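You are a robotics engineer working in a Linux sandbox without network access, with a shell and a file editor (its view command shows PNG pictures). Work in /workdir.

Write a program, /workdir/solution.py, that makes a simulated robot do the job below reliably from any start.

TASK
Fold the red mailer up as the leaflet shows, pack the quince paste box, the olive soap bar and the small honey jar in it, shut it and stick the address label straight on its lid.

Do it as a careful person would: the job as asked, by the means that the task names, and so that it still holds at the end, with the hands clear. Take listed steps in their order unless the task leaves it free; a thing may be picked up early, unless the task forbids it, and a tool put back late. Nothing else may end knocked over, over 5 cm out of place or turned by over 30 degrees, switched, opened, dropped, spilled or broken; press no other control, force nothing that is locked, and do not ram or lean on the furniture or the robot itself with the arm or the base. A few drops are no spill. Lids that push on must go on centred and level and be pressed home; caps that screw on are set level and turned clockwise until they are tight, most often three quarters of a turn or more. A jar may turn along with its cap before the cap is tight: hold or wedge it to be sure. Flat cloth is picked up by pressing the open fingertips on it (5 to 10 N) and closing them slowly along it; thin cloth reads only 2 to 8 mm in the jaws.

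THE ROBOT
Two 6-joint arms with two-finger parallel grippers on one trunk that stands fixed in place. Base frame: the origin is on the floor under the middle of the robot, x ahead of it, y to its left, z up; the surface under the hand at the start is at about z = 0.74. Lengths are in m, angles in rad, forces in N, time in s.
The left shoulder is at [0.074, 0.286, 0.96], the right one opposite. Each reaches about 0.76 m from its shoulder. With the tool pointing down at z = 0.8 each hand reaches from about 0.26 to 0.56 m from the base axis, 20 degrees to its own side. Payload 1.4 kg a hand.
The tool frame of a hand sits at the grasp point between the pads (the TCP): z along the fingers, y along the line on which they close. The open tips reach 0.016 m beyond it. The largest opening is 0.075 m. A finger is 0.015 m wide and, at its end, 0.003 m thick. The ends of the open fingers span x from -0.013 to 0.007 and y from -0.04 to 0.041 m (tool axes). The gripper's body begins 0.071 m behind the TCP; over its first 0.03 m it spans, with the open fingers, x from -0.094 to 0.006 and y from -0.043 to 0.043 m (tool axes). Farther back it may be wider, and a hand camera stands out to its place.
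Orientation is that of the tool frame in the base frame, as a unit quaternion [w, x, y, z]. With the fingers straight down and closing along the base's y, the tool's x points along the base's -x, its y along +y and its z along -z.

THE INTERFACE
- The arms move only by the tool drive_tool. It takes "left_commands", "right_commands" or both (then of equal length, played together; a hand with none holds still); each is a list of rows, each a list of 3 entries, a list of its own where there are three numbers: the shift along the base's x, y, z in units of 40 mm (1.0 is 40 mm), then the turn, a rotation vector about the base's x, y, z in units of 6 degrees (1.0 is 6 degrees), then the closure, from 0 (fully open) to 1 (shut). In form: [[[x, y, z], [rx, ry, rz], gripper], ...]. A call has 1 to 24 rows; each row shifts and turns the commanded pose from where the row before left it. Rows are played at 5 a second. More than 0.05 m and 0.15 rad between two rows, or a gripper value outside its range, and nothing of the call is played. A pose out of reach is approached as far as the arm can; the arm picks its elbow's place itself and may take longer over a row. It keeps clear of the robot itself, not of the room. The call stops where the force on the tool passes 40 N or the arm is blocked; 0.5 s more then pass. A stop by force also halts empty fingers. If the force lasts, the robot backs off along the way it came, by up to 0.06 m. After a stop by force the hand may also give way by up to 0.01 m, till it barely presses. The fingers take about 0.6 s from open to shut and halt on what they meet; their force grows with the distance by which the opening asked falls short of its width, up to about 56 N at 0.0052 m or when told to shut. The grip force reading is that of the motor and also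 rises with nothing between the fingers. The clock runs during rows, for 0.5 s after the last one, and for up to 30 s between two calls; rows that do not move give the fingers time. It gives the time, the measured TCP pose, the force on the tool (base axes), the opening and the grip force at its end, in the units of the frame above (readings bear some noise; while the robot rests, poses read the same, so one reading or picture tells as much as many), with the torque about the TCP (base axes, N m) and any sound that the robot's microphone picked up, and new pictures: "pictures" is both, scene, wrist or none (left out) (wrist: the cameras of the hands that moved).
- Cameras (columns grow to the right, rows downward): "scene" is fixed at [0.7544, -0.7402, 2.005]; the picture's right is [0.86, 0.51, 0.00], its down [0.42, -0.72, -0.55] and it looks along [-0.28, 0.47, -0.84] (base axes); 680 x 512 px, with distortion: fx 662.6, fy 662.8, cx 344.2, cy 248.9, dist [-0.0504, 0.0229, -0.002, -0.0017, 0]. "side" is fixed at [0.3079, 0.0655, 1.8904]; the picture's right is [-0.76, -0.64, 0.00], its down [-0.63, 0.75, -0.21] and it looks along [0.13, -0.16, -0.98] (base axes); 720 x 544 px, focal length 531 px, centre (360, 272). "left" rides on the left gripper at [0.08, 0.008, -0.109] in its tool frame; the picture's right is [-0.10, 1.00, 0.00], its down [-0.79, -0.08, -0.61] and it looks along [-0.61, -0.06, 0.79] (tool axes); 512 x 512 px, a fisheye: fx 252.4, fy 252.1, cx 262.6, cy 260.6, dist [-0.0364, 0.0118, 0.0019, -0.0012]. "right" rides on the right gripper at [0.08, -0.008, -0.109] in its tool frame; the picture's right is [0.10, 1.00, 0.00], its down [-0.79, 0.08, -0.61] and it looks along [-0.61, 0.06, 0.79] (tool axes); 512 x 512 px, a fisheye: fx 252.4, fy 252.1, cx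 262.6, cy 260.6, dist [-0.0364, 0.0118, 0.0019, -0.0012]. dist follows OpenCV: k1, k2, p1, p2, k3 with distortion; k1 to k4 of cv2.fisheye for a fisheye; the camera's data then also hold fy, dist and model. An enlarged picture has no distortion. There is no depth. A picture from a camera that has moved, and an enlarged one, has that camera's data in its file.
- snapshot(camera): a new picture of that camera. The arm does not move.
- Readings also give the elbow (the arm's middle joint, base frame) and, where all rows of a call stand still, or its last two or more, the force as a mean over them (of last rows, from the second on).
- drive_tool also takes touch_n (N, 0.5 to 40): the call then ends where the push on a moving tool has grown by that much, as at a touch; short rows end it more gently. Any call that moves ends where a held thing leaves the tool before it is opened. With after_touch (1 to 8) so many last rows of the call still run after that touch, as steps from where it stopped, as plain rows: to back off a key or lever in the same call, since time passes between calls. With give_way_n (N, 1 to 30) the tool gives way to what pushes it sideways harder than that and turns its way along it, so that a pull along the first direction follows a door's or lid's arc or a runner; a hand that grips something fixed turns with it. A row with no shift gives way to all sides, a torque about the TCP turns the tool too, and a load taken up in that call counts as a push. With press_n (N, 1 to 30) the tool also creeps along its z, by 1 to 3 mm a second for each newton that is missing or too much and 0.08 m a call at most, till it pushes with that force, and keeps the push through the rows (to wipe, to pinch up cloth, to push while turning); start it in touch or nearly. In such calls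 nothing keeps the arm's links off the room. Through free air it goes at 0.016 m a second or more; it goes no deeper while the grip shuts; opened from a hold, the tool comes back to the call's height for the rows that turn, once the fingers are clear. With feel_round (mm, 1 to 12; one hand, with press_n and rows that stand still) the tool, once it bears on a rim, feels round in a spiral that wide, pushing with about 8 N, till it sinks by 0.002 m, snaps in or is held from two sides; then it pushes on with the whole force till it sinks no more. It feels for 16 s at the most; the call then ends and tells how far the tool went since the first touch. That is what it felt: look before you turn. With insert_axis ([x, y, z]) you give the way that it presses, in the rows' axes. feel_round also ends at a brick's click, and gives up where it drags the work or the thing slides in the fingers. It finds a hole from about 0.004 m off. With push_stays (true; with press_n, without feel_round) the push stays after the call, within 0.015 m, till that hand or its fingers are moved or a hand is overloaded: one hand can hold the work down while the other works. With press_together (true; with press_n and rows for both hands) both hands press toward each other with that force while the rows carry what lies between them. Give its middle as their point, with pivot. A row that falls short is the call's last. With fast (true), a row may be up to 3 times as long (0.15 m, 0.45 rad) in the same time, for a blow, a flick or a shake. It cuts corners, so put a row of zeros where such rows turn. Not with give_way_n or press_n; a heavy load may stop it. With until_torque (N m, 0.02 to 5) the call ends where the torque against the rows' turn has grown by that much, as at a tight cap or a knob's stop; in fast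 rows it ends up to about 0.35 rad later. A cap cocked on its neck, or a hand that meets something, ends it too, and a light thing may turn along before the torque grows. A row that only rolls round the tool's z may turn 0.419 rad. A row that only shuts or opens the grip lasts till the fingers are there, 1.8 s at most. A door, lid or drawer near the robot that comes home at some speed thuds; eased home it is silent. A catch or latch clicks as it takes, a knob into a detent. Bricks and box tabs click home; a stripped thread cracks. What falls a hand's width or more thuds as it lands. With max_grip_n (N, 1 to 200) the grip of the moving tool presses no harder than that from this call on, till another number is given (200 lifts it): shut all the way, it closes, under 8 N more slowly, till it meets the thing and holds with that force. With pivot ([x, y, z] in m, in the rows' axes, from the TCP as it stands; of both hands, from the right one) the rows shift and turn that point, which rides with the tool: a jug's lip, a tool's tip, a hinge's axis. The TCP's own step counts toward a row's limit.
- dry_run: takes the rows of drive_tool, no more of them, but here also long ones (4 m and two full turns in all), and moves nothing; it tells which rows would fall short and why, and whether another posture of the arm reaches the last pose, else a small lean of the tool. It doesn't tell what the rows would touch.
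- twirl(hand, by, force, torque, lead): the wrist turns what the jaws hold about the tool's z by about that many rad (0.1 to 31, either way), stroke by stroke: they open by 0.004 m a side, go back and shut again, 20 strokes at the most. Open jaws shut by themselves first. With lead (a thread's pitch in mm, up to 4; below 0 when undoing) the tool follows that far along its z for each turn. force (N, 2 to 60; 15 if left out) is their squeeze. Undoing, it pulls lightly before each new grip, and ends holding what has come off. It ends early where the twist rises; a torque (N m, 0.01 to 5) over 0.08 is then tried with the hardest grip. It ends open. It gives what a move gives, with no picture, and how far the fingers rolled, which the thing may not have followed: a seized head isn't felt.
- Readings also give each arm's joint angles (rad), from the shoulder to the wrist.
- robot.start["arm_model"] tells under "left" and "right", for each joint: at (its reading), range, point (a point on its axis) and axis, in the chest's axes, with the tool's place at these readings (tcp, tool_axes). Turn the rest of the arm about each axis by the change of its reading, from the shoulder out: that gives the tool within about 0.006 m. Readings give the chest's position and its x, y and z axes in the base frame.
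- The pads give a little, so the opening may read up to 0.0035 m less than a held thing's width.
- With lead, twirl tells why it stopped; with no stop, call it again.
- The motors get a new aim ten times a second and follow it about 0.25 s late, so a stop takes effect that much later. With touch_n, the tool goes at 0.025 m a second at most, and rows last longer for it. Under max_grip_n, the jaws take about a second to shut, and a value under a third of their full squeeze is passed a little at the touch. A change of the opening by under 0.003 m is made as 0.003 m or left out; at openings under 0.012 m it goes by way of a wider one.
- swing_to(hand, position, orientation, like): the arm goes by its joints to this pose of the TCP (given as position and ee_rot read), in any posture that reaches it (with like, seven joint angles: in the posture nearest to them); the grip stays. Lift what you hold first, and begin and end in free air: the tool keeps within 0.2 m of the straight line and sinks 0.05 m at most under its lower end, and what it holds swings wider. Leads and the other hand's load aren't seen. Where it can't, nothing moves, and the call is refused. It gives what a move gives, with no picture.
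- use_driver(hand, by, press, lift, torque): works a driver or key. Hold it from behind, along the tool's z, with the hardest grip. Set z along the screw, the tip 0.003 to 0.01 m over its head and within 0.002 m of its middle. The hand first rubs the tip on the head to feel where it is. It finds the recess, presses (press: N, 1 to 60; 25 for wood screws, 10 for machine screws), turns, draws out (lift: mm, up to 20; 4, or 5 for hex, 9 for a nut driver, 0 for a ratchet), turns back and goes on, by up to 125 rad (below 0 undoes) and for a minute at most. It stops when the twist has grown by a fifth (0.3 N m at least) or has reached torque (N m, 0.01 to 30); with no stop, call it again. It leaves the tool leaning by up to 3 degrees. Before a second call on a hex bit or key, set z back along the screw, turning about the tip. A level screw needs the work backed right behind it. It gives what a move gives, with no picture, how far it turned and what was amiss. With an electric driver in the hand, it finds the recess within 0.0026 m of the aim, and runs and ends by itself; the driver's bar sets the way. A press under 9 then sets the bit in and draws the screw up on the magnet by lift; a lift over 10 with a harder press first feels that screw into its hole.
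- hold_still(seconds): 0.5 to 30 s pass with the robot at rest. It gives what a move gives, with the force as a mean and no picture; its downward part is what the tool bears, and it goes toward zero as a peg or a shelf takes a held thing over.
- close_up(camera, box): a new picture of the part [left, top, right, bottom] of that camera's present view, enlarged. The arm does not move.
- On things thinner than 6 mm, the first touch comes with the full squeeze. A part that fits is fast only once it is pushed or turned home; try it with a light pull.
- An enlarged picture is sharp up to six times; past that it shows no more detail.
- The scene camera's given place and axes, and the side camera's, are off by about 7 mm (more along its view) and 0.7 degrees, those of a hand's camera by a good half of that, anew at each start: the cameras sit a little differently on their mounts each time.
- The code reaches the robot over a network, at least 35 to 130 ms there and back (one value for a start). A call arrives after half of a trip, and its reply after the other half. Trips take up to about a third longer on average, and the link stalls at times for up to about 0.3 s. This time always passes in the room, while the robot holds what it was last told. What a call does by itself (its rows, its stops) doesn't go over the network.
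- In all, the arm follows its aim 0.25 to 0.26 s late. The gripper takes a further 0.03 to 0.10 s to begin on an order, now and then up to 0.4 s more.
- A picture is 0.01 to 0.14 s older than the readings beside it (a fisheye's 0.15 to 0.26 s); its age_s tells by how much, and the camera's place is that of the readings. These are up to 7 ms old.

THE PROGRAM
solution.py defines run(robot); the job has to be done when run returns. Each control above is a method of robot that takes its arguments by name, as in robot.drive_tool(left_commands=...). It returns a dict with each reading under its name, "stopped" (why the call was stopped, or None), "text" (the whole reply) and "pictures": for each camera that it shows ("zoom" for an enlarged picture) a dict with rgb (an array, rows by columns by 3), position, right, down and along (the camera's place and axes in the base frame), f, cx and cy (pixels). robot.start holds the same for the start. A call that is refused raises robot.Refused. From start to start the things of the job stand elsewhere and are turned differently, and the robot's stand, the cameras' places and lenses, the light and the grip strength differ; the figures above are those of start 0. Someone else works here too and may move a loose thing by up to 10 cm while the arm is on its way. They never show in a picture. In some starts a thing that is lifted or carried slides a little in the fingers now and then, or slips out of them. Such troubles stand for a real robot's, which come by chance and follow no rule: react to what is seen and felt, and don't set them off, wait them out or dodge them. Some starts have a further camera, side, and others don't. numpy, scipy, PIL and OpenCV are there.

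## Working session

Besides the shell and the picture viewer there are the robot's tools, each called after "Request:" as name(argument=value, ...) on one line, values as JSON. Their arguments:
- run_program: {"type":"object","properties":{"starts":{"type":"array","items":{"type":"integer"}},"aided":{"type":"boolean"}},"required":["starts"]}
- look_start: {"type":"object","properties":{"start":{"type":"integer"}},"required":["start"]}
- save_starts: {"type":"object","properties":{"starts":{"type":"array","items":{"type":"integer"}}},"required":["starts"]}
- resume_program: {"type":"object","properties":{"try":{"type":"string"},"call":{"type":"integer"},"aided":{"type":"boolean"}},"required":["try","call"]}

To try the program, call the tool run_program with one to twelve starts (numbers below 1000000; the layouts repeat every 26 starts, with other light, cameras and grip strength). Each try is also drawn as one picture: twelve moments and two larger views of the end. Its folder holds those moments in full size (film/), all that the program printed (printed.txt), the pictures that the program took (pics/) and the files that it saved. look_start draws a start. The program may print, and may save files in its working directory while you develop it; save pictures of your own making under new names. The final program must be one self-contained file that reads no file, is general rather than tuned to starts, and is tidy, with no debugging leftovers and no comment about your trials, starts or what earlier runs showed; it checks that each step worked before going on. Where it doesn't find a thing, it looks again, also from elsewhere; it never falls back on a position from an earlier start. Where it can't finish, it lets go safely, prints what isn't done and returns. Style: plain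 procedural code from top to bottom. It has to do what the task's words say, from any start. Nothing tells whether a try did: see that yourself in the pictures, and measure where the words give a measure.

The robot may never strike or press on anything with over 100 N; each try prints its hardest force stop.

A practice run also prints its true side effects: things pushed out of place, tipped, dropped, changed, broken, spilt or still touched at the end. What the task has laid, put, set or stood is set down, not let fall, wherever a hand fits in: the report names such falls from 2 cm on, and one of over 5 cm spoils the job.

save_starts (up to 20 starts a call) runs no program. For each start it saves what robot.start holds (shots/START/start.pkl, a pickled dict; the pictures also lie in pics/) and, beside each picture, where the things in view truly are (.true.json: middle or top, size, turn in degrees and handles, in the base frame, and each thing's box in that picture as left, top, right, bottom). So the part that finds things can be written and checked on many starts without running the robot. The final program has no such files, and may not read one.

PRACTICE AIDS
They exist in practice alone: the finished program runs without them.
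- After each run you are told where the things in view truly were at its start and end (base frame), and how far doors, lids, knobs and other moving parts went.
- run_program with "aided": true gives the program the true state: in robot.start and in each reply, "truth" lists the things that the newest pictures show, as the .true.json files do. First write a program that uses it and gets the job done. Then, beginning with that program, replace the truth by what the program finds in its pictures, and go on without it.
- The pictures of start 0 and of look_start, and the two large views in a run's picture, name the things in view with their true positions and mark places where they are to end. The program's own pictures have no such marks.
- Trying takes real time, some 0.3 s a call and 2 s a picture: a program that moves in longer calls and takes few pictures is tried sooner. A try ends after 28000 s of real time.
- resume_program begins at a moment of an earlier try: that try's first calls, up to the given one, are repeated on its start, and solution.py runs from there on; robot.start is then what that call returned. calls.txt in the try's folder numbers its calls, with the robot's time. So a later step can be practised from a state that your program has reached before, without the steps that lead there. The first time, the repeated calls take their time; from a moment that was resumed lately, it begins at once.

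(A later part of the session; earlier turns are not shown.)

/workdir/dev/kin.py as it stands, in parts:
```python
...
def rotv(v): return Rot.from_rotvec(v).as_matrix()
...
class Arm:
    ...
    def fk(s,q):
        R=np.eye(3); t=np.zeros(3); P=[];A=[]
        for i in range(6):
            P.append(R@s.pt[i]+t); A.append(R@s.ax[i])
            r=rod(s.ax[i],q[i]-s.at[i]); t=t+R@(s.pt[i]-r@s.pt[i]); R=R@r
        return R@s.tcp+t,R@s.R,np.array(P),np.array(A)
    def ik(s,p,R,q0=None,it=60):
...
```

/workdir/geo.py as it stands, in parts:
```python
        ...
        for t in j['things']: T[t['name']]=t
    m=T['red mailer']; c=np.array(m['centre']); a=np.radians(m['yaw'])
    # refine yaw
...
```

```bash
cd /workdir; cat > dev/t5.py <<'EOF'
import pickle,sys; sys.path.insert(0,'dev')
from vis import *
from scipy.optimize import least_squares
np.set_printoptions(precision=1,suppress=True,linewidth=200)
O=pickle.load(open(sys.argv[1] if len(sys.argv)>1 else 'dev/cal6.pkl','rb')); S=pickle.load(open('shots/6/start.pkl','rb'))
def grav(arm,q):
    p,R,P,A=arm.fk(q)
    # crude masses at link points
    pts=[(1,(P[1]+P[2])/2,1.2),(2,(P[2]+P[3])/2,1.0),(3,P[4],0.45),(4,P[5],0.4),(5,p+R@[-0.044,0,-0.09],0.6)]
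    t=np.zeros(6)
    for j,c,m in pts:
        for i in range(j+1): t[i]+=A[i]@np.cross(c-P[i],[0,0,-9.81*m])
    return t
for h in ('right','left'):
    arm=Arm(S,h); o=[x for x in O if x['h']==h]
    for x in o:
        x['g']=grav(arm,x['q']); x['e']=x['q']-arm.ik(x['cmd'][0],x['cmd'][1],x['q'])[0]
    def res(v,use,raw=False):
        out=[]
        for x in o:
            dq=v[:6]+use[0]*v[12:18]*x['g']+use[1]*v[18:24]*np.tanh(x['e']/0.005)+use[2]*v[24:30]*np.tanh(x['g']/0.05)+use[3]*v[30:36]*(x['q']-arm.at)
            p0,R0,_,_=arm.fk(x['q']); p,R,_,_=arm.fk(x['q']+dq)
            Rc=R@rotv(v[9:12])@R0.T@x['Rc0']; pc=p+R@(R0.T@(x['pc0']-p0)+v[6:9])
            B=rotv(use[4]*v[36:39]); pc=B@(pc-arm.pt[0])+arm.pt[0]+use[4]*v[39:42]; Rc=B@Rc
            e=np.r_[pc-x['pc'],Rot.from_matrix(Rc@x['Rc'].T).as_rotvec()]
            if raw: out.append(np.r_[(e[:3]+np.cross(e[3:],p-pc))*1000,np.degrees(e[3:])])
            else: out.append(np.r_[(e[:3]+np.cross(e[3:],p-pc))/0.001,e[3:]/0.005])
        if raw: return np.array(out)
        return np.r_[np.ravel(out),v[:6]/0.05,v[6:9]/0.004,v[9:12]/0.007,v[12:36]/0.02,v[36:39]/0.01,v[39:42]/0.005]
    for use in ([0,0,0,0,0],[1,0,0,0,0],[0,1,0,0,0],[0,0,1,0,0],[1,1,0,0,0],[1,1,1,0,0],[1,1,1,1,0],[1,1,1,0,1]):
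        r=least_squares(res,np.zeros(42),args=(use,)); v=r.x*1000
        print(h,use,'cost',round(r.cost),'rms',np.sqrt((res(r.x,use,True)**2).mean(0)).round(2).tolist())
        if sum(use) in(0,3): print('    off',v[:6],'cam',v[6:12],'comp',v[12:18],'dir',v[18:24],'gs',v[24:30])
EOF
python3 dev/t5.py | sed 's/  */ /g'
```

```text
right [0, 0, 0, 0, 0] cost 177 rms [2.26, 2.4, 1.97, 0.42, 0.5, 0.37]
 off [ 15.6 -24. 52.3 -74. 7.8 45.3] cam [ -3.8 -3.5 -1.6 1. -12.1 2.7] comp [0. 0. 0. 0. 0. 0.] dir [0. 0. 0. 0. 0. 0.] gs [0. 0. 0. 0. 0. 0.]
right [1, 0, 0, 0, 0] cost 138 rms [1.65, 2.35, 1.11, 0.39, 0.52, 0.38]
right [0, 1, 0, 0, 0] cost 131 rms [1.89, 2.3, 1.73, 0.35, 0.37, 0.24]
right [0, 0, 1, 0, 0] cost 171 rms [2.22, 2.27, 2.11, 0.4, 0.44, 0.38]
right [1, 1, 0, 0, 0] cost 110 rms [1.45, 2.19, 1.05, 0.41, 0.43, 0.25]
right [1, 1, 1, 0, 0] cost 109 rms [1.44, 2.16, 1.05, 0.42, 0.43, 0.25]
 off [ 15.5 -53. 50.9 -81.9 4.6 44.9] cam [-4.7 -3.7 1.7 3.6 -8.2 2.6] comp [-0. 2.7 -0.2 4. 9.9 0. ] dir [2.7 2.4 3.6 6.5 2.2 4.4] gs [-0. -8.5 8.2 10.1 2.8 0. ]
right [1, 1, 1, 1, 0] cost 60 rms [1.2, 0.91, 1.11, 0.31, 0.3, 0.24]
right [1, 1, 1, 0, 1] cost 21 rms [0.73, 0.67, 0.35, 0.13, 0.17, 0.13]
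left [0, 0, 0, 0, 0] cost 235 rms [2.1, 3.8, 1.97, 0.39, 0.42, 0.43]
 off [-26.8 20.9 -21.9 57.6 -17.7 15.9] cam [-0.2 -3.7 6.7 -3.8 5.5 0.9] comp [0. 0. 0. 0. 0. 0.] dir [0. 0. 0. 0. 0. 0.] gs [0. 0. 0. 0. 0. 0.]
left [1, 0, 0, 0, 0] cost 199 rms [1.68, 3.68, 1.73, 0.44, 0.23, 0.41]
left [0, 1, 0, 0, 0] cost 163 rms [1.86, 2.89, 1.9, 0.35, 0.37, 0.32]
left [0, 0, 1, 0, 0] cost 234 rms [2.04, 3.81, 2.0, 0.42, 0.4, 0.42]
left [1, 1, 0, 0, 0] cost 136 rms [1.56, 2.73, 1.65, 0.37, 0.3, 0.29]
left [1, 1, 1, 0, 0] cost 135 rms [1.55, 2.72, 1.64, 0.37, 0.3, 0.29]
 off [-25.8 39.6 1.8 45.3 -19.3 15.1] cam [ 0.3 -3.7 6. -4.9 2.1 0.8] comp [ 0. -2.3 -6.4 12. -35. -0. ] dir [ 8.2 -1.5 1.7 2.7 7.3 5.7] gs [ 0. 6.3 0.3 7.2 1.2 -0.1]
left [1, 1, 1, 1, 0] cost 119 rms [1.56, 2.2, 1.64, 0.38, 0.33, 0.32]
left [1, 1, 1, 0, 1] cost 26 rms [0.67, 0.58, 0.49, 0.14, 0.17, 0.15]
```

```bash
cd /workdir; python3 - <<'EOF'
s=open('dev/t5.py').read()
s=s.replace("for use in ([0,0,0,0,0],[1,0,0,0,0],[0,1,0,0,0],[0,0,1,0,0],[1,1,0,0,0],[1,1,1,0,0],[1,1,1,1,0],[1,1,1,0,1]):","for use in ([0,0,0,0,1],[1,0,0,0,1],[0,1,0,0,1],[1,1,0,0,1],[1,1,1,1,1]):")
s=s.replace("if sum(use) in(0,3): print('    off',v[:6],'cam',v[6:12],'comp',v[12:18],'dir',v[18:24],'gs',v[24:30])","if sum(use) in(3,5): print('    off',v[:6],'cam',v[6:12],'comp',v[12:18],'dir',v[18:24],'gs',v[24:30],'scale',v[30:36],'base',v[36:])")
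s=s.replace("v[36:39]/0.01,v[39:42]/0.005","v[36:39]/0.03,v[39:42]/0.01")
open('dev/t5.py','w').write(s)
EOF
python3 dev/t5.py | sed 's/  */ /g'
```

```text
right [0, 0, 0, 0, 1] cost 65 rms [1.24, 1.11, 0.54, 0.32, 0.43, 0.31]
right [1, 0, 0, 0, 1] cost 47 rms [1.1, 1.08, 0.4, 0.17, 0.3, 0.33]
right [0, 1, 0, 0, 1] cost 22 rms [0.75, 0.77, 0.41, 0.17, 0.2, 0.11]
right [1, 1, 0, 0, 1] cost 19 rms [0.73, 0.68, 0.35, 0.14, 0.17, 0.12]
 off [ -0.4 -5.6 0.8 -54.3 -5.2 37.1] cam [-4.3 -3.7 1.4 1.8 -5.7 2.3] comp [-0. 1.2 -0.9 11.2 13. -0. ] dir [3.6 1.5 1.2 4.2 4.4 4.1] gs [ 0. -0. 0. 0. -0. -0.] scale [ 0. 0. -0. -0. 0. 0.] base [ -3.1 -11.6 3.3 -11.6 -3.6 -2.9]
right [1, 1, 1, 1, 1] cost 13 rms [0.53, 0.54, 0.34, 0.09, 0.13, 0.12]
 off [ 1.6 7.1 -0.8 -57.3 -7.2 37.2] cam [-4.6 -3.9 0.9 1.5 -4.3 2.4] comp [-0. -1.1 0.7 -0.2 1.2 0. ] dir [3.7 0.9 0.2 3.9 3.5 4. ] gs [ 0. 1.1 -0.1 -4.4 2.6 0. ] scale [ -5.7 6.4 -11.1 -18.1 -0.8 0.3] base [ -5.4 -11.2 3.7 -11.8 -3.5 -3. ]
left [0, 0, 0, 0, 1] cost 43 rms [1.02, 0.75, 0.69, 0.26, 0.29, 0.28]
left [1, 0, 0, 0, 1] cost 37 rms [0.94, 0.78, 0.58, 0.19, 0.23, 0.28]
left [0, 1, 0, 0, 1] cost 21 rms [0.77, 0.51, 0.48, 0.16, 0.17, 0.15]
left [1, 1, 0, 0, 1] cost 19 rms [0.64, 0.55, 0.49, 0.13, 0.17, 0.15]
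 off [ -3. 15.6 12.7 45.9 -37.8 39.4] cam [ 1.3 -4.3 5.1 -4.2 -0. 0.9] comp [0. 0.5 0.1 7.4 6.7 0. ] dir [3.5 2. 1.1 3.5 4. 3.9] gs [ 0. -0. -0. 0. 0. -0.] scale [ 0. -0. -0. -0. -0. -0.] base [ 8.3 -31.7 3.3 15. 3.3 -1.9]
left [1, 1, 1, 1, 1] cost 18 rms [0.63, 0.55, 0.49, 0.12, 0.16, 0.14]
 off [ -3.2 20.6 7.6 39. -37.5 39.1] cam [ 1.4 -4.3 5.1 -4.1 -0.4 0.9] comp [ 0. -0.7 1.1 7.3 4.4 -0. ] dir [3.3 2.1 1.1 3.6 3.9 3.5] gs [ 0. 3.3 1.2 6.2 -1.7 -0. ] scale [-0.7 8.8 0.2 0.7 -6.9 -1.2] base [ 8.8 -31.4 2.9 15.2 3.4 -1.5]
```

```bash
cd /workdir; cat > dev/t6.py <<'EOF'
import pickle,sys; sys.path.insert(0,'dev')
from vis import *
np.set_printoptions(precision=2,suppress=True,linewidth=200)
L=pickle.load(open('runs/004_start6/log.pkl','rb')); S=pickle.load(open('shots/6/start.pkl','rb'))
for h in ('right','left'):
    arm=Arm(S,h); E=[];T=[]
    for l in L:
        if l['tag']!='cal' or h not in l['r']['pictures']: continue
        r=l['r']; q=np.array(r[h+'_joint angles'])[J]; e=q-arm.ik(*l['cmd'][h][:2],q)[0]
        p,R,P,A=arm.fk(q); t=np.cross(A,p-P)@r[h+'_ft_force']+A@r[h+'_torque']; E.append(e);T.append(t)
    E=np.array(E);T=np.array(T)
    for j in range(6):
        A=np.c_[E[:,j],np.ones(len(E))]; x=np.linalg.lstsq(A,T[:,j],rcond=None)[0]; print(h,j,x,'res',np.std(A@x-T[:,j]).round(3),'|t|',np.abs(T[:,j]).mean().round(2),'|e|',(np.abs(E[:,j]).mean()*1000).round(1))
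print(L[5]['r'].keys())
EOF
python3 dev/t6.py
```

```text
right 0 [55.12  0.2 ] res 0.444 |t| 0.49 |e| 6.0
right 1 [-36.37   0.27] res 0.638 |t| 0.95 |e| 20.5
right 2 [142.    -0.17] res 0.762 |t| 2.55 |e| 17.3
right 3 [-41.6    0.92] res 1.546 |t| 1.76 |e| 15.6
right 4 [-0.22 -0.04] res 0.146 |t| 0.13 |e| 16.2
right 5 [11.6   0.02] res 0.166 |t| 0.17 |e| 11.3
left 0 [85.3   0.19] res 0.576 |t| 0.54 |e| 4.3
left 1 [-21.47   0.4 ] res 0.597 |t| 0.8 |e| 22.0
left 2 [131.14  -0.15] res 0.867 |t| 2.47 |e| 18.0
left 3 [-87.26   1.02] res 0.821 |t| 1.67 |e| 13.8
left 4 [-5.87 -0.  ] res 0.198 |t| 0.16 |e| 13.5
left 5 [ 9.35 -0.03] res 0.181 |t| 0.2 |e| 16.4
dict_keys(['stopped', 'time_s', 'left_position', 'left_ee_rot', 'left_ft_force', 'left_mean force', 'left_torque', 'left_gripper_width', 'left_grasp_force', 'left_joint angles', 'left_elbow', 'right_position', 'right_ee_rot', 'right_ft_force', 'right_mean force', 'right_torque', 'right_gripper_width', 'right_grasp_force', 'right_joint angles', 'right_elbow', "right joints allow a turn about the tool's z of", 'chest position', 'chest axes', 'truth', 'pictures'])
```

```bash
cd /workdir; cat > dev/t6.py <<'EOF'
import pickle,sys; sys.path.insert(0,'dev')
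from vis import *
np.set_printoptions(precision=2,suppress=True,linewidth=200)
L=pickle.load(open('runs/004_start6/log.pkl','rb')); S=pickle.load(open('shots/6/start.pkl','rb'))
Dt=[]
for h in ('right','left'):
    arm=Arm(S,h)
    for l in L:
        if l['tag']!='cal' or h not in l['r']['pictures']: continue
        r=l['r']; q=np.array(r[h+'_joint angles'])[J]; e=q-arm.ik(*l['cmd'][h][:2],q)[0]
        p,R,P,A=arm.fk(q); Dt.append((e,np.cross(A,p-P),A,np.array(r[h+'_mean force']),np.array(r[h+'_torque'])))
for name in ('pinv3','inv6',0.1,0.3,1.):
    X=[];Y=[];XT=[];YT=[]
    for e,Jv,A,F,M in Dt:
        if name=='pinv3': G=np.vstack([np.linalg.pinv(Jv),np.zeros((3,6))])
        elif name=='inv6': G=np.linalg.inv(np.c_[Jv,A])
        else:
            Jm=np.c_[Jv,A]; G=np.linalg.solve(Jm.T@Jm+np.diag([0,0,0,name,name,name]),Jm.T)
        X.append(G[:3]*e);Y.append(F);XT.append(G[3:]*e);YT.append(M)
    X=np.vstack(X);Y=np.concatenate(Y);XT=np.vstack(XT);YT=np.concatenate(YT); k=np.linalg.lstsq(X,Y,rcond=None)[0]
    print(name,k,np.std(X@k-Y).round(2),np.std(Y).round(2),'torque',np.std(XT@k-YT).round(3),np.std(YT).round(3))
EOF
python3 dev/t6.py
```

```text
pinv3 [ 41.54  13.34 185.76  -7.56 -14.52 -25.45] 1.91 4.39 torque 0.089 0.089
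inv6 [34.28 45.44 35.59 -0.11  2.62  1.85] 0.97 4.39 torque 0.973 0.089
0.1 [34.88 45.75 58.23  7.04 11.    4.9 ] 1.15 4.39 torque 0.856 0.089
0.3 [40.26 41.04 88.98 10.35 25.85  9.62] 1.4 4.39 torque 0.68 0.089
1.0 [ 47.67  28.11 134.12   2.58  -8.32  16.08] 1.68 4.39 torque 0.346 0.089
```

```bash
cd /workdir; cat > dev/core.py <<'EOF'
import cv2
import numpy as np
from scipy.ndimage import map_coordinates
from scipy.optimize import least_squares
from scipy.spatial.transform import Rotation

HANDS = ('left', 'right')
TABLE = 0.74
X, Y, Z = np.eye(3)
S = {}


class Trouble(Exception):
    """The job cannot go on."""


# ---------------------------------------------------------------- geometry

def vec(*parts):
    return np.array(parts, float)


def unit(v):
    return np.asarray(v, float) / np.linalg.norm(v)


def cross(a, b):
    return np.stack([a[..., 1] * b[..., 2] - a[..., 2] * b[..., 1],
                     a[..., 2] * b[..., 0] - a[..., 0] * b[..., 2],
                     a[..., 0] * b[..., 1] - a[..., 1] * b[..., 0]], -1)


def turn(v):
    """Rotation matrix of a rotation vector."""
    return cv2.Rodrigues(np.asarray(v, float))[0]


def turn_of(R):
    return Rotation.from_matrix(R).as_rotvec()


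def about(axis, degrees):
    return turn(np.asarray(axis, float) * np.radians(degrees))


def nearest_rotation(M):
    u, _, vt = np.linalg.svd(M)
    return u @ vt


def wrap(degrees, period=360.0):
    return (degrees + period / 2) % period - period / 2


def tool_axes(along, closing):
    """Tool orientation with the fingers along one direction, closing along another."""
    z = unit(along)
    y = unit(closing - z * (z @ closing))
    return np.column_stack([cross(y, z), y, z])


def down(yaw=0.0, lean=0.0, roll=0.0):
    """Fingers down, the back of the hand toward yaw; lean swings the tips that way, roll to its left."""
    return about(Z, yaw) @ about(Y, -lean) @ about(X, roll) @ np.diag([-1.0, 1.0, -1.0])


# ---------------------------------------------------------------- arm model

JOINTS = [0, 1, 3, 4, 5, 6]
STIFFNESS = vec(80, 80, 80, 10, 10, 10)
BACKLASH = vec(3.6, 1.6, 1.1, 3.9, 4.0, 4.0) * 1e-3
SAG = vec(0, 0.5, 0, 8.0, 8.0, 0) * 1e-3
LAG_UP = vec(6.5, 23, 12.5, 18, 16, 15) * 1e-3
LAG_DOWN = vec(3.5, 20.5, 21, 14, 15, 14) * 1e-3


def new_arm(start, hand):
    model, chest = start['arm_model'][hand], np.array(start['chest position'])
    axes = np.array(model['axis'])[JOINTS]
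    low, high = np.array(model['range'])[JOINTS].T
    arm = dict(hand=hand, at=np.array(model['at'])[JOINTS], low=low, high=high,
               points=np.array(model['point'])[JOINTS] + chest,
               axes=axes / np.linalg.norm(axes, axis=1)[:, None],
               tcp=np.array(model['tcp']) + chest, R=nearest_rotation(np.array(model['tool_axes']).T),
               errors=np.zeros(18), way=np.zeros(6), trim=np.zeros(6), grip=0.0, push=np.zeros(3),
               lag_up=LAG_UP.copy(), lag_down=LAG_DOWN.copy())
    arm['aim'] = np.array(start[hand + '_joint angles'])[JOINTS]
    arm['sent'] = arm['aim'].copy()
    return arm


def chain(arm, q):
    """Tool pose, joint points and joint axes of the ideal arm."""
    R, t = np.eye(3), np.zeros(3)
    points, axes = np.empty((6, 3)), np.empty((6, 3))
    for i in range(6):
        points[i], axes[i] = R @ arm['points'][i] + t, R @ arm['axes'][i]
        R = R @ turn(arm['axes'][i] * (q[i] - arm['at'][i]))
        t = points[i] - R @ arm['points'][i]
    return R @ arm['tcp'] + t, R @ arm['R'], points, axes


def true_chain(arm, q, way=None, errors=None):
    """The same for the real arm, with its joint offsets, backlash, sag and mounting error."""
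    errors = arm['errors'] if errors is None else errors
    way = arm['way'] if way is None else way
    p, R, points, axes = chain(arm, q)
    weight = (axes * cross(p + R @ vec(-0.044, 0, -0.1) - points, -9.0 * Z)).sum(1)
    p, R, points, axes = chain(arm, q + errors[:6] - BACKLASH * way + SAG * weight)
    B, foot = turn(errors[6:9]), arm['points'][0]
    shift = foot + errors[9:12] - B @ foot
    return B @ p + shift, B @ R, points @ B.T + shift, axes @ B.T


def solve_joints(arm, p, R, seed=None):
    """Joint readings at which the real tool has this pose, and by how far it is missed."""
    q = (arm['aim'] if seed is None else seed).copy()
    for _ in range(30):
        at, axes_now, points, axes = true_chain(arm, q)
        miss = np.r_[p - at, 0.1 * turn_of(R @ axes_now.T)]
        if np.linalg.norm(miss) < 1e-4:
            break
        J = np.vstack([cross(axes, at - points).T, 0.1 * axes.T])
        free = np.ones(6, bool)
        for _ in range(2):
            step = free * (J.T @ np.linalg.solve((J * free) @ J.T + 2e-5 * np.eye(6), miss))
            free &= ~(((q <= arm['low'] + 0.0301) & (step < 0)) | ((q >= arm['high'] - 0.0301) & (step > 0)))
        moved = np.clip(q + step * min(1.0, 0.4 / (np.abs(step).max() + 1e-9)), arm['low'] + 0.03, arm['high'] - 0.03)
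        if np.abs(moved - q).max() < 1e-4:
            break
        q = moved
    return q, np.linalg.norm(miss)


def joints(hand):
    return np.array(S['reading'][hand + '_joint angles'])[JOINTS]


def pose(hand):
    """Where the tool really is."""
    return true_chain(S[hand], joints(hand))[:2]


def aimed(hand):
    """Where the tool was last told to be."""
    return true_chain(S[hand], S[hand]['aim'])[:2]


def width(hand):
    return S['reading'][hand + '_gripper_width']


def force(hand):
    return np.array(S['reading'].get(hand + '_mean force', S['reading'][hand + '_ft_force']))


# ---------------------------------------------------------------- moving

def order(arm, q, push):
    """Motor order that brings the joints to q against their friction and adds a push at the tool."""
    arm['way'] = np.clip(arm['way'] + (q - arm['aim']) / 0.004, -1, 1)
    arm['trim'] = arm['trim'] * np.exp(-np.abs(q - arm['aim']) / 0.1)
    arm['aim'], arm['push'] = q, push
    p, _, points, axes = chain(arm, q)
    lag = arm['way'] * np.where(arm['way'] > 0, arm['lag_up'], arm['lag_down'])
    wanted = q + lag + arm['trim'] + cross(axes, p - points) @ push / STIFFNESS
    return np.clip(wanted, arm['low'] + 0.002, arm['high'] - 0.002)


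def send(orders, grips, **options):
    """Plays joint orders of one or both arms as rows of drive_tool."""
    rows = {hand: [] for hand in orders}
    for i in range(len(next(iter(orders.values())))):
        parts = 1
        for hand in orders:
            p0, R0 = chain(S[hand], S[hand]['sent'])[:2]
            p1, R1 = chain(S[hand], orders[hand][i])[:2]
            size = max(np.linalg.norm(p1 - p0) / 0.046, np.linalg.norm(turn_of(R1 @ R0.T)) / 0.14)
            parts = max(parts, int(np.ceil(size)))
        for hand in orders:
            first = S[hand]['sent']
            p0, R0 = chain(S[hand], first)[:2]
            for k in range(1, parts + 1):
                p1, R1 = chain(S[hand], first + (orders[hand][i] - first) * k / parts)[:2]
                rows[hand].append([((p1 - p0) / 0.04).tolist(), (np.degrees(turn_of(R1 @ R0.T)) / 6).tolist(),
                                   float(grips[hand][i])])
                p0, R0 = p1, R1
            S[hand]['sent'], S[hand]['grip'] = orders[hand][i], grips[hand][i]
    for i in range(0, len(next(iter(rows.values()))), 24):
        S['reading'] = S['robot'].drive_tool(**{hand + '_commands': rows[hand][i:i + 24] for hand in rows}, **options)
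        if S['reading']['stopped']:
            return False
    return True


def way_point(p=None, R=None, grip=None, push=None):
    return dict(p=p, R=R, grip=grip, push=push)


def follow(paths, speed=0.12, rest=1, **options):
    """Moves one or both tools in step through their way points, in straight lines."""
    now = {hand: dict(zip(('p', 'R'), aimed(hand)), grip=S[hand]['grip'], push=S[hand]['push']) for hand in paths}
    orders, grips = {hand: [] for hand in paths}, {hand: [] for hand in paths}
    for i in range(max(len(path) for path in paths.values())):
        goal, count = {}, 1
        for hand, path in paths.items():
            given = path[i] if i < len(path) else {}
            goal[hand] = {**now[hand], **{key: value for key, value in given.items() if value is not None}}
            size = max(np.linalg.norm(goal[hand]['p'] - now[hand]['p']),
                       0.25 * np.linalg.norm(turn_of(goal[hand]['R'] @ now[hand]['R'].T)))
            count = max(count, int(np.ceil(size / (0.2 * speed) - 0.01)))
        for hand in paths:
            a, b = now[hand], goal[hand]
            twist = turn_of(b['R'] @ a['R'].T)
            for t in np.arange(1, count + 1) / count:
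                q, miss = solve_joints(S[hand], a['p'] + t * (b['p'] - a['p']), turn(t * twist) @ a['R'])
                S['miss'] = max(S.get('miss', 0), miss)
                orders[hand].append(order(S[hand], q, a['push'] + t * (b['push'] - a['push'])))
                grips[hand].append(a['grip'] + t * (b['grip'] - a['grip']))
        now = goal
    for hand in paths:
        orders[hand] += orders[hand][-1:] * rest
        grips[hand] += grips[hand][-1:] * rest
    return send(orders, grips, **options)


def move(hand, p=None, R=None, grip=None, push=None, **options):
    return follow({hand: [way_point(p, R, grip, push)]}, **options)


def settle(*hands, within=0.001, tries=3):
    """Takes out what friction has left of the error, in free air."""
    for _ in range(tries):
        orders = {}
        for hand in hands:
            arm = S[hand]
            if np.linalg.norm(pose(hand)[0] - aimed(hand)[0]) < within:
                continue
            error = arm['aim'] - joints(hand)
            back = (np.abs(error) > 0.0025) & (error * arm['way'] < 0)
            arm['trim'] = np.where(back, 0.0, arm['trim'] + error * (error * arm['way'] >= 0))
            goal = aimed(hand)
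            arm['way'] = np.where(back, np.sign(error), arm['way'])
            arm['trim'] -= back * 0.15 * arm['way'] * arm['lag_up']
            arm['aim'] = solve_joints(arm, *goal)[0]
            orders[hand] = [order(arm, arm['aim'], arm['push'])] * 2
        if not orders:
            return
        send(orders, {hand: [S[hand]['grip']] * 2 for hand in orders})
EOF
cat > dev/dbg.py <<'EOF'
import pickle, time, copy, os
from core import *
np.set_printoptions(precision=1,suppress=True,linewidth=220)
class Spy:
    def __init__(s,robot,n0=0): s._r=robot; s.n=n0; s.log=[]; s.start=robot.start; s.Refused=robot.Refused; s.truth={}; s.t0=time.time(); s.note(robot.start)
    def note(s,r):
        for t in r.get('truth',[]): s.truth[t['name'].replace('red mailer ','')]=dict(t,n=s.n)
    def __getattr__(s,k):
        f=getattr(s._r,k)
        def g(**a):
            r=f(**a); s.n+=1; s.note(r)
            s.log.append(dict(n=s.n,call=k,r={x:y for x,y in r.items() if x!='pictures'},arms={h:{x:np.copy(S[h][x]) for x in('aim','sent','way','push','trim')} for h in HANDS if h in S}))
            if r.get('stopped'): print('  !! call',s.n,'stopped',r['stopped'])
            for x in r:
                if 'sound' in x or 'heard' in x: print('  ~~ call',s.n,x,r[x])
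            return r
        return g
def begin(robot,ck=None):
    if ck:
        d=pickle.load(open(ck,'rb')); S.update(d); S['robot']=Spy(robot,d['n']); S['reading']={**S['reading'],**robot.start}
    else:
        S['robot']=Spy(robot); S['reading']=robot.start; S['start']=robot.start
        for h in HANDS: S[h]=new_arm(robot.start,h)
def ck(name):
    d={k:v for k,v in S.items() if k!='robot'}; d['n']=S['robot'].n
    pickle.dump(d,open(f'ck_{name}.pkl','wb')); print(f'== ck {name} call {d["n"]} t={S["reading"].get("time_s")} real={time.time()-S["robot"].t0:.0f}')
def end(): pickle.dump(S['robot'].log,open('log.pkl','wb'))
SH=dict(zip(['front wall','back wall','left front ear','right front ear','left back ear','right back ear','left outer wall','left wall top','left inner wall','right outer wall','right wall top','right inner wall','lid','left lid wing','right lid wing','tuck flap'],'F B lf rf lb rb LO LT LI RO RT RI lid lw rw tk'.split()))
def angles():
    T=S['robot'].truth; n=max([t['n'] for t in T.values()]+[0]); s=' '.join(f"{v}={T[k]['now']:.0f}" for k,v in SH.items() if k in T and T[k]['n']==n and abs(T[k]['now'])>0.5)
    m=T.get('red mailer')
    return s+(f" box{(np.array(m['centre'])*1000).round().astype(int).tolist()} y{m['yaw']:.0f} t{m['tilt']}" if m else '')
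def st(tag,*hands,frame=None):
    s=f'[{S["robot"].n}] {tag}:'
    for h in hands:
        p,R=pose(h); a=aimed(h)[0]; B,o=frame if frame else (np.eye(3),np.zeros(3))
        s+=f' {h[0]} {B.T@(p-o)*1000} e{B.T@(p-a)*1000} F{B.T@force(h)} w{width(h)*1000:.1f}'
    print(' '.join(s.split()),angles(),f'MISS{S["miss"]*1000:.0f}' if S.get('miss',0)>1e-3 else ''); S['miss']=0
def zoom(cam,p,half):
    c=S['start']['pictures'][cam]; v=np.array(p)-c['position']; z=v@c['along']; u=v@c['right']/z*c['f']+c['cx']; w=v@c['down']/z*c['f']+c['cy']; hw=half/z*c['f']
    H,W=c['rgb'].shape[:2]
    return S['robot'].close_up(camera=cam,box=[max(0,int(u-hw*1.33)),max(0,int(w-hw)),min(W,int(u+hw*1.33)),min(H,int(w+hw))])
EOF
cat > dev/t7.py <<'EOF'
import pickle,sys; sys.path.insert(0,'dev')
from dbg import *
O=pickle.load(open('dev/cal6.pkl','rb')); st6=pickle.load(open('shots/6/start.pkl','rb')); E={}
for h in HANDS:
    arm=new_arm(st6,h); o=[x for x in O if x['h']==h]
    for x in o:
        import kin; x['way']=-np.tanh((x['q']-kin.Arm(st6,h).ik(x['cmd'][0],x['cmd'][1],x['q'])[0])/0.005)
    def res(v):
        out=[]
        for x in o:
            p0,R0=chain(arm,x['q'])[:2]; p,R=true_chain(arm,x['q'],x['way'],v)[:2]
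            Rc=R@turn(v[15:18])@R0.T@x['Rc0']; pc=p+R@(R0.T@(x['pc0']-p0)+v[12:15]); e=np.r_[pc-x['pc'],turn_of(Rc@x['Rc'].T)]
            out.append(np.r_[(e[:3]+np.cross(e[3:],p-pc))/0.001,e[3:]/0.003])
        return np.r_[np.ravel(out),v/np.array([.01,.01,.01,.05,.05,.05]+[.02]*3+[.01]*3+[.004]*3+[.007]*3)]
    r=least_squares(res,np.zeros(18)); print(r.cost,r.x*1000); E[h]=r.x
pickle.dump(E,open('dev/err6.pkl','wb'))
EOF
python3 dev/t7.py
cat > solution.py <<'EOF'
import sys
sys.path.insert(0,'/workdir/dev')
from dbg import *
def run(robot):
    begin(robot)
    E=pickle.load(open('/workdir/dev/err6.pkl','rb'))
    for h in HANDS: S[h]['errors']=E[h]
    B=about(Z,-84); o=vec(.38,-.051,.74); fr=(B,o)
    W=lambda x,y,z: o+B@vec(x,y,z)/1000
    r=S['robot'].dry_run(right_commands=[[[0,0,1],[0,0,0],0]]); print(r['text'])
    follow({'left':[way_point(vec(.25,.3,.95),down(-20),1)],'right':[way_point(vec(.35,-.33,.8),down(0),1)]}); st('go','left','right')
    settle('left','right'); st('settle','left','right')
    for p in ([.36,-.33,.8],[.36,-.33,.79],[.36,-.335,.79],[.355,-.335,.79],[.355,-.335,.795],[.35,-.33,.765]):
        move('right',vec(*p)); st('mv','right'); settle('right'); st('   settle','right')
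    for z in (757,754,752,750,748,746,744):
        move('right',vec(.35,-.33,z/1000),rest=2); st('down','right'); 
    zoom('scene',[.35,-.33,.76],.05)
    for f in (3,6,10,15,20):
        move('right',push=vec(0,0,-f),rest=3); st(f'push {f}','right'); print('    ',(joints('right')-S['right']['sent'])*1000,(joints('right')-S['right']['aim'])*1000,S['reading']['right_torque'])
    for f in (2,4,6):
        move('right',push=vec(f,0,-20),rest=3); st(f'pushx {f}','right'); print('    ',(joints('right')-S['right']['sent'])*1000,(joints('right')-S['right']['aim'])*1000,S['reading']['right_torque'])
    for f in (2,4,6):
        move('right',push=vec(0,f,-20),rest=3); st(f'pushy {f}','right'); print('    ',(joints('right')-S['right']['sent'])*1000,(joints('right')-S['right']['aim'])*1000,S['reading']['right_torque'])
    move('right',push=vec(0,0,0)); move('right',vec(.35,-.33,.8)); st('up','right')
    end()
EOF
```

```text
32.744311670460405 [ -1.4  15.4  10.9  50.  -38.5  38.7   9.5 -29.3   5.7  14.6   3.4  -2.2   1.3  -4.3   5.3  -5.1  -0.2   0.9]
31.358666377916443 [  0.6   7.   -3.4 -58.4  -5.8  37.4  -5.3  -9.4   2.4 -12.3  -4.2  -1.   -4.1  -3.7   0.7   2.   -5.3   2.3]
```

Request:
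run_program(starts=[6], aided=true)

```text
start 6: the program ran to its end; ended at 50 s after 43 calls; force stops 0; side effects: none; picture: runs/005_start6/film.png
truly, at the start (base frame, m): red mailer middle [0.38, -0.051, 0.741], turned -84.0 degrees; quince paste box middle [0.555, 0.309, 0.749], turned 170.0 degrees; red mailer inside top [0.384, -0.051, 0.743], turned -84.0 degrees; olive soap bar middle [0.338, 0.341, 0.749], turned 68.0 degrees; small honey jar middle [0.404, -0.472, 0.759], turned -104.0 degrees; address label middle [0.532, -0.446, 0.815], turned -114.0 degrees; red mailer left front ear middle [0.276, 0.062, 0.741], turned to -0.0 degrees (shut 90.0, open 0.0); red mailer right inner wall middle [0.4, -0.249, 0.741], turned to 0.0 degrees (shut 90.0, open 0.0); red mailer right wall top middle [0.397, -0.215, 0.741], turned to 0.0 degrees (shut 90.0, open 0.0); red mailer right outer wall middle [0.393, -0.18, 0.741], turned to 0.0 degrees (shut 90.0, open 0.0); red mailer right front ear middle [0.301, -0.182, 0.741], turned to -0.0 degrees (shut 90.0, open 0.0); red mailer left outer wall middle [0.367, 0.078, 0.741], turned to 0.0 degrees (shut 90.0, open 0.0); red mailer left wall top middle [0.363, 0.113, 0.741], turned to 0.0 degrees (shut 90.0, open 0.0); red mailer left inner wall middle [0.36, 0.147, 0.741], turned to 0.0 degrees (shut 90.0, open 0.0); red mailer front wall middle [0.288, -0.06, 0.741], turned to 0.0 degrees (shut 90.0, open 0.0); red mailer right back ear middle [0.484, -0.163, 0.741], turned to 0.0 degrees (shut 90.0, open 0.0)
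truly, at the end (base frame, m): red mailer middle [0.38, -0.051, 0.741], turned -84.0 degrees; quince paste box middle [0.555, 0.309, 0.749], turned 170.0 degrees; red mailer inside top [0.384, -0.051, 0.743], turned -84.0 degrees; olive soap bar middle [0.338, 0.341, 0.749], turned 68.0 degrees; small honey jar middle [0.404, -0.472, 0.759], turned -104.0 degrees; address label middle [0.532, -0.446, 0.815], turned -114.0 degrees; red mailer right inner wall middle [0.4, -0.249, 0.741], turned to 0.0 degrees (shut 90.0, open 0.0); red mailer right wall top middle [0.397, -0.215, 0.741], turned to 0.0 degrees (shut 90.0, open 0.0); red mailer right front ear middle [0.301, -0.182, 0.741], turned to -0.0 degrees (shut 90.0, open 0.0); red mailer right outer wall middle [0.393, -0.18, 0.741], turned to 0.0 degrees (shut 90.0, open 0.0); red mailer right back ear middle [0.484, -0.163, 0.741], turned to 0.0 degrees (shut 90.0, open 0.0); label feeder middle [0.569, -0.462, 0.777], turned -114.0 degrees; red mailer front wall middle [0.288, -0.06, 0.741], turned to 0.0 degrees (shut 90.0, open 0.0); red mailer left inner wall middle [0.36, 0.147, 0.741], turned to 0.0 degrees (shut 90.0, open 0.0); red mailer right lid wing middle [0.576, -0.142, 0.741], turned to 0.0 degrees (shut 90.0, open 0.0); red mailer left wall top middle [0.363, 0.113, 0.741], turned to 0.0 degrees (shut 90.0, open 0.0)
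truly, parts that move: red mailer left front ear turns from 90 (shut) to 0 (open) degrees: -0 at the start, -0 to -0 on the way, -0 at the end; red mailer right inner wall turns from 90 (shut) to 0 (open) degrees: 0 at the start, 0 to 0 on the way, 0 at the end; red mailer right wall top turns from 90 (shut) to 0 (open) degrees: 0 at the start, 0 to 0 on the way, 0 at the end; red mailer right outer wall turns from 90 (shut) to 0 (open) degrees: 0 at the start, 0 to 0 on the way, 0 at the end; red mailer right front ear turns from 90 (shut) to 0 (open) degrees: -0 at the start, -0 to -0 on the way, -0 at the end; red mailer left outer wall turns from 90 (shut) to 0 (open) degrees: 0 at the start, 0 to 0 on the way, 0 at the end; red mailer left wall top turns from 90 (shut) to 0 (open) degrees: 0 at the start, 0 to 0 on the way, 0 at the end; red mailer left inner wall turns from 90 (shut) to 0 (open) degrees: 0 at the start, 0 to 0 on the way, 0 at the end
.3 753.7] e[ 0.7 -0.3 9.7] F[-0.7 -0.8 12.7] w0.0  box[380, -51, 741] y-84 t0 
[31] push 3: r [ 350.8 -329.7 753.7] e[0.8 0.3 9.7] F[-1.9 -0.8 15.7] w0.0  box[380, -51, 741] y-84 t0 
     [ -6.  -60.4 -22.4  60.6  -8.    4.7] [  3.6 -28.3  -4.   28.6   3.9  -1.7] [0.03, -0.07, -0.05]
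[32] push 6: r [ 350.8 -329.7 753.7] e[0.8 0.3 9.7] F[-2.6 -0.7 18.6] w0.0  box[380, -51, 741] y-84 t0 
     [ -6.  -70.5 -26.6  77.3  -6.2   4.7] [  3.6 -28.3  -4.   28.6   3.9  -1.7] [0.07, -0.16, -0.03]
[33] push 10: r [ 350.8 -329.8 753.7] e[0.8 0.2 9.7] F[-1.5 -1. 22.5] w0.0  box[380, -51, 741] y-84 t0 
     [ -6.  -83.9 -32.1  99.6  -2.8   4.7] [  3.6 -28.3  -4.   28.6   4.9  -1.7] [0.13, -0.13, -0.03]
[34] push 15: r [ 350.8 -329.7 753.7] e[0.8 0.3 9.7] F[-0.8 -0. 27.3] w0.0  box[380, -51, 741] y-84 t0 
     [  -6.  -100.6  -39.1  127.5   -0.8    4.7] [  3.6 -28.3  -4.   28.6   3.9  -1.7] [0.12, -0.08, -0.06]
[35] push 20: r [ 349.4 -329.6 751.7] e[-0.6 0.4 7.7] F[-0.9 -0.7 30.8] w0.0  box[380, -51, 741] y-84 t0 
     [  -6.  -110.4  -46.1  155.4    2.1    4.7] [  3.6 -21.3  -4.   28.6   3.9  -1.7] [0.12, -0.23, -0.07]
[36] pushx 2: r [ 351.5 -329.9 753.3] e[1.5 0.1 9.3] F[-1.6 -1.1 31.7] w0.0  box[380, -51, 741] y-84 t0 
     [  -6.6 -111.   -35.5  198.8    5.5    5.1] [  3.6 -27.3  -4.   24.6   4.9  -1.7] [0.13, -0.11, -0.04]
[37] pushx 4: r [ 351.8 -329.9 753.3] e[1.8 0.1 9.3] F[-4.3 -0.6 32. ] w0.0  box[380, -51, 741] y-84 t0 
     [  -7.3 -105.7  -24.8  245.3    7.9    5.5] [  3.6 -27.3  -4.   23.6   4.9  -1.7] [0.1, -0.08, -0.05]
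[38] pushx 6: r [ 352.6 -329.9 753.5] e[2.6 0.1 9.5] F[-8. -0.7 32. ] w0.0  box[380, -51, 741] y-84 t0 
     [  -8.  -100.4  -16.2  292.7   10.3    5.8] [  3.6 -27.3  -6.   23.6   4.9  -1.7] [0.11, -0.17, -0.07]
[39] pushy 2: r [ 349.4 -328.5 751.7] e[-0.6 1.5 7.7] F[-0.3 -2.8 31.6] w0.0  box[380, -51, 741] y-84 t0 
     [ -11.1 -110.8  -46.9  151.9   33.3   -2.1] [  5.6 -21.3  -4.   28.6   1.9   0.3] [0.12, -0.29, 0.0]
[40] pushy 4: r [ 349.1 -327.9 751.6] e[-0.9 2.1 7.6] F[-1.4 -4.8 31.2] w0.0  box[380, -51, 741] y-84 t0 
     [ -16.3 -111.2  -46.7  148.4   66.5  -10.9] [  7.6 -21.3  -3.   28.6   1.9   0.3] [0.12, -0.26, -0.01]
[41] pushy 6: r [ 349.3 -327.6 751.4] e[-0.7 2.4 7.4] F[-1.3 -5.8 31.7] w0.0  box[380, -51, 741] y-84 t0 
     [ -23.5 -110.6  -48.5  144.9   97.6  -19.6] [  7.6 -20.3  -4.   28.6  -0.1   0.3] [0.06, -0.32, -0.04]
[43] up: r [ 351.9 -330. 802.4] e[ 1.9 -0.2 2.4] F[-1.2 0.7 -2.6] w0.0  box[380, -51, 741] y-84 t0
```

```bash
cd /workdir; head -24 runs/005_start6/printed.txt | sed 's/box.*//'; ls runs/005_start6/pics/*zoom.png
```

```text
every row is in reach
[2] go: l [250.6 300.6 951.1] e[0.6 0.6 1.1] F[ 5.1 -1.2 2.5] w0.0 r [ 348.2 -328.9 797.8] e[-1.8 1.1 -2.2] F[0.4 1.4 2.9] w0.0  
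[5] settle: l [249.7 300. 950.3] e[-0.3 0. 0.3] F[ 0.4 -1.1 -4. ] w0.0 r [ 349.1 -329.7 799.3] e[-0.9 0.3 -0.7] F[ 7.2 0.2 -2.3] w0.0  
[6] mv: r [ 362.6 -331.2 801.4] e[ 1.1 -0.4 1.1] F[-5.9 0.8 0.6] w0.0  
[9] settle: r [ 362.3 -332.2 799. ] e[ 0.9 -1.4 -1.2] F[ 5.5 -1.8 -2.3] w0.0  
[10] mv: r [ 357.9 -331. 789.2] e[-2.6 -0.9 -1.7] F[ 0.4 -2.5 2.8] w0.0  
[12] settle: r [ 360.7 -330.4 791.6] e[ 0.2 -0.3 0.7] F[ 0.2 -0.7 -3.2] w0.0  
[13] mv: r [ 360.7 -331. 792. ] e[1. 1.7 1.5] F[ 0.4 1.8 -1.5] w0.0  
[14] settle: r [ 359.9 -332.4 791.3] e[0.2 0.3 0.9] F[ 4.6 0.7 -0.6] w0.0  
[15] mv: r [ 353.6 -335.2 789. ] e[-1.2 -0.6 -0.8] F[ 6.7 0.1 -1.9] w0.0  
[16] settle: r [ 354.8 -334.9 790.3] e[-0.1 -0.3 0.5] F[ 6.6 0.5 -3.2] w0.0  
[17] mv: r [ 354.5 -335.4 794.8] e[-1.7 -0.4 0.4] F[ 0.4 0.4 -4. ] w0.0  
[19] settle: r [ 355.8 -335.8 794.1] e[-0.3 -0.8 -0.3] F[ 1.7 -0.2 3.8] w0.0  
[20] mv: r [ 346.1 -331.7 763.4] e[-3.8 -1.4 -1.6] F[ 0.5 -1.5 2.9] w0.0  
[22] settle: r [ 349.8 -330.7 765.1] e[-0.2 -0.4 0.1] F[-0.6 -1.1 -3.8] w0.0  
[23] down: r [ 350.4 -330. 758.1] e[ 1. 0. -0.3] F[ 0.6 -1.6 2.8] w0.0  
[24] down: r [ 350.8 -330. 754.2] e[ 0.9 -0. 0.2] F[-0. -1.3 4.1] w0.0  
[25] down: r [ 350.9 -330. 754.2] e[ 0.8 -0. 2.2] F[ 0.8 -1.5 6.6] w0.0  
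[26] down: r [ 350.4 -329.9 753.7] e[0.2 0.1 3.7] F[-2.4 -1.4 8.5] w0.0  
[27] down: r [ 351.1 -330.3 754.3] e[ 1. -0.3 6.3] F[ 0.2 -1. 9.7] w0.0  
[28] down: r [ 350.7 -330.3 753.7] e[ 0.7 -0.3 7.7] F[-0.3 -0.9 11.3] w0.0  
[29] down: r [ 350.7 -330.3 753.7] e[ 0.7 -0.3 9.7] F[-0.7 -0.8 12.7] w0.0  
[31] push 3: r [ 350.8 -329.7 753.7] e[0.8 0.3 9.7] F[-1.9 -0.8 15.7] w0.0  
     [ -6.  -60.4 -22.4  60.6  -8.    4.7] [  3.6 -28.3  -4.   28.6   3.9  -1.7] [0.03, -0.07, -0.05]
runs/005_start6/pics/035_zoom.png
```

```bash
cd /workdir; python3 - <<'EOF'
s=open('dev/core.py').read()
s=s.replace("""    arm['sent'] = arm['aim'].copy()
""","""    arm['sent'] = arm['aim'].copy()
    arm['goal'] = chain(arm, arm['aim'])[:2]
""")
s=s.replace("""    return true_chain(S[hand], S[hand]['aim'])[:2]
""","""    return S[hand]['goal']
""")
s=s.replace('''def order(arm, q, push):
    """Motor order that brings the joints to q against their friction and adds a push at the tool."""
    arm['way'] = np.clip(arm['way'] + (q - arm['aim']) / 0.004, -1, 1)
    arm['trim'] = arm['trim'] * np.exp(-np.abs(q - arm['aim']) / 0.1)
    arm['aim'], arm['push'] = q, push
''','''def order(arm, goal, push):
    """Motor order that brings the tool to a pose against the joints' friction and adds a push there."""
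    q, miss = solve_joints(arm, *goal)
    S['miss'] = max(S.get('miss', 0), miss)
    way = np.clip(arm['way'] + (q - arm['aim']) / 0.004, -1, 1)
    arm['trim'] = arm['trim'] * np.exp(-np.abs(q - arm['aim']) / 0.1 - np.abs(way - arm['way']))
    q = q + BACKLASH * (way - arm['way'])
    arm.update(aim=q, way=way, goal=goal, push=push)
''')
s=s.replace("""                q, miss = solve_joints(S[hand], a['p'] + t * (b['p'] - a['p']), turn(t * twist) @ a['R'])
                S['miss'] = max(S.get('miss', 0), miss)
                orders[hand].append(order(S[hand], q, a['push'] + t * (b['push'] - a['push'])))
""","""                between = a['p'] + t * (b['p'] - a['p']), turn(t * twist) @ a['R']
                orders[hand].append(order(S[hand], between, a['push'] + t * (b['push'] - a['push'])))
""")
s=s.replace("""            goal = aimed(hand)
""","")
s=s.replace("""            arm['aim'] = solve_joints(arm, *goal)[0]
            orders[hand] = [order(arm, arm['aim'], arm['push'])] * 2
""","""            arm['aim'] = solve_joints(arm, *arm['goal'])[0]
            orders[hand] = [order(arm, arm['goal'], arm['push'])] * 2
""")
s+='''

TIP = vec(-0.002, 0, 0.014)


def tip_point(point, R, grip=None, push=None, finger=0.0):
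    """Way point that puts the fingertips, or the one that lies finger along the tool's y, at a point."""
    return way_point(point - R @ (TIP + finger * Y), R, grip, push)


def tip(hand):
    p, R = pose(hand)
    return p + R @ TIP
'''
open('dev/core.py','w').write(s)
s=open('dev/dbg.py').read()
s=s.replace("s+=f' {h[0]} {B.T@(p-o)*1000}","s+=f' {h[0]} {B.T@(tip(h)-o)*1000}")
open('dev/dbg.py','w').write(s)
EOF
cat > solution.py <<'EOF'
import sys
sys.path.insert(0,'/workdir/dev')
from dbg import *
def run(robot):
    begin(robot)
    E=pickle.load(open('/workdir/dev/err6.pkl','rb'))
    for h in HANDS: S[h]['errors']=E[h]; S[h]['goal']=pose(h)
    B=about(Z,-84); o=vec(.38,-.051,.74); fr=(B,o)
    W=lambda x,y,z: o+B@vec(x,y,z)/1000
    Rl=down(-45,20); Rr=down(6,0,25)
    follow({'left':[tip_point(W(-40,0,30),Rl,1)],'right':[tip_point(W(240,0,30),Rr,1)]})
    follow({'left':[tip_point(W(-40,0,8),Rl,1)],'right':[tip_point(W(238,0,8),Rr,1)]},speed=.05)
    settle('left','right'); st('settle','left','right',frame=fr)
    follow({'left':[tip_point(W(-40,0,3),Rl,1),way_point(push=vec(0,0,-10))],'right':[tip_point(W(238,0,1),Rr,1),way_point(push=vec(0,0,-1))]},speed=.03)
    st('down','left','right',frame=fr)
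    follow({'right':[tip_point(W(231,0,1),Rr,1)]},speed=.02); st('in','right',frame=fr)
    follow({'right':[way_point(push=B@vec(-3,0,-.5))]},speed=.02,pictures='wrist'); st('push','right',frame=fr)
    zoom('scene',W(200,0,20),.08)
    for a in (3,6,10,15,20,30,45):
        r=np.radians(a); f=B@vec(-3*np.cos(r),0,-3*np.sin(r))
        follow({'right':[tip_point(W(168+63*np.cos(r),0,1+63*np.sin(r)),Rr,1,f)]},speed=.02); st(f'a{a}','right',frame=fr)
    zoom('scene',W(200,0,20),.08)
    ck('a')
    end()
EOF
```

```text
(no output)
```

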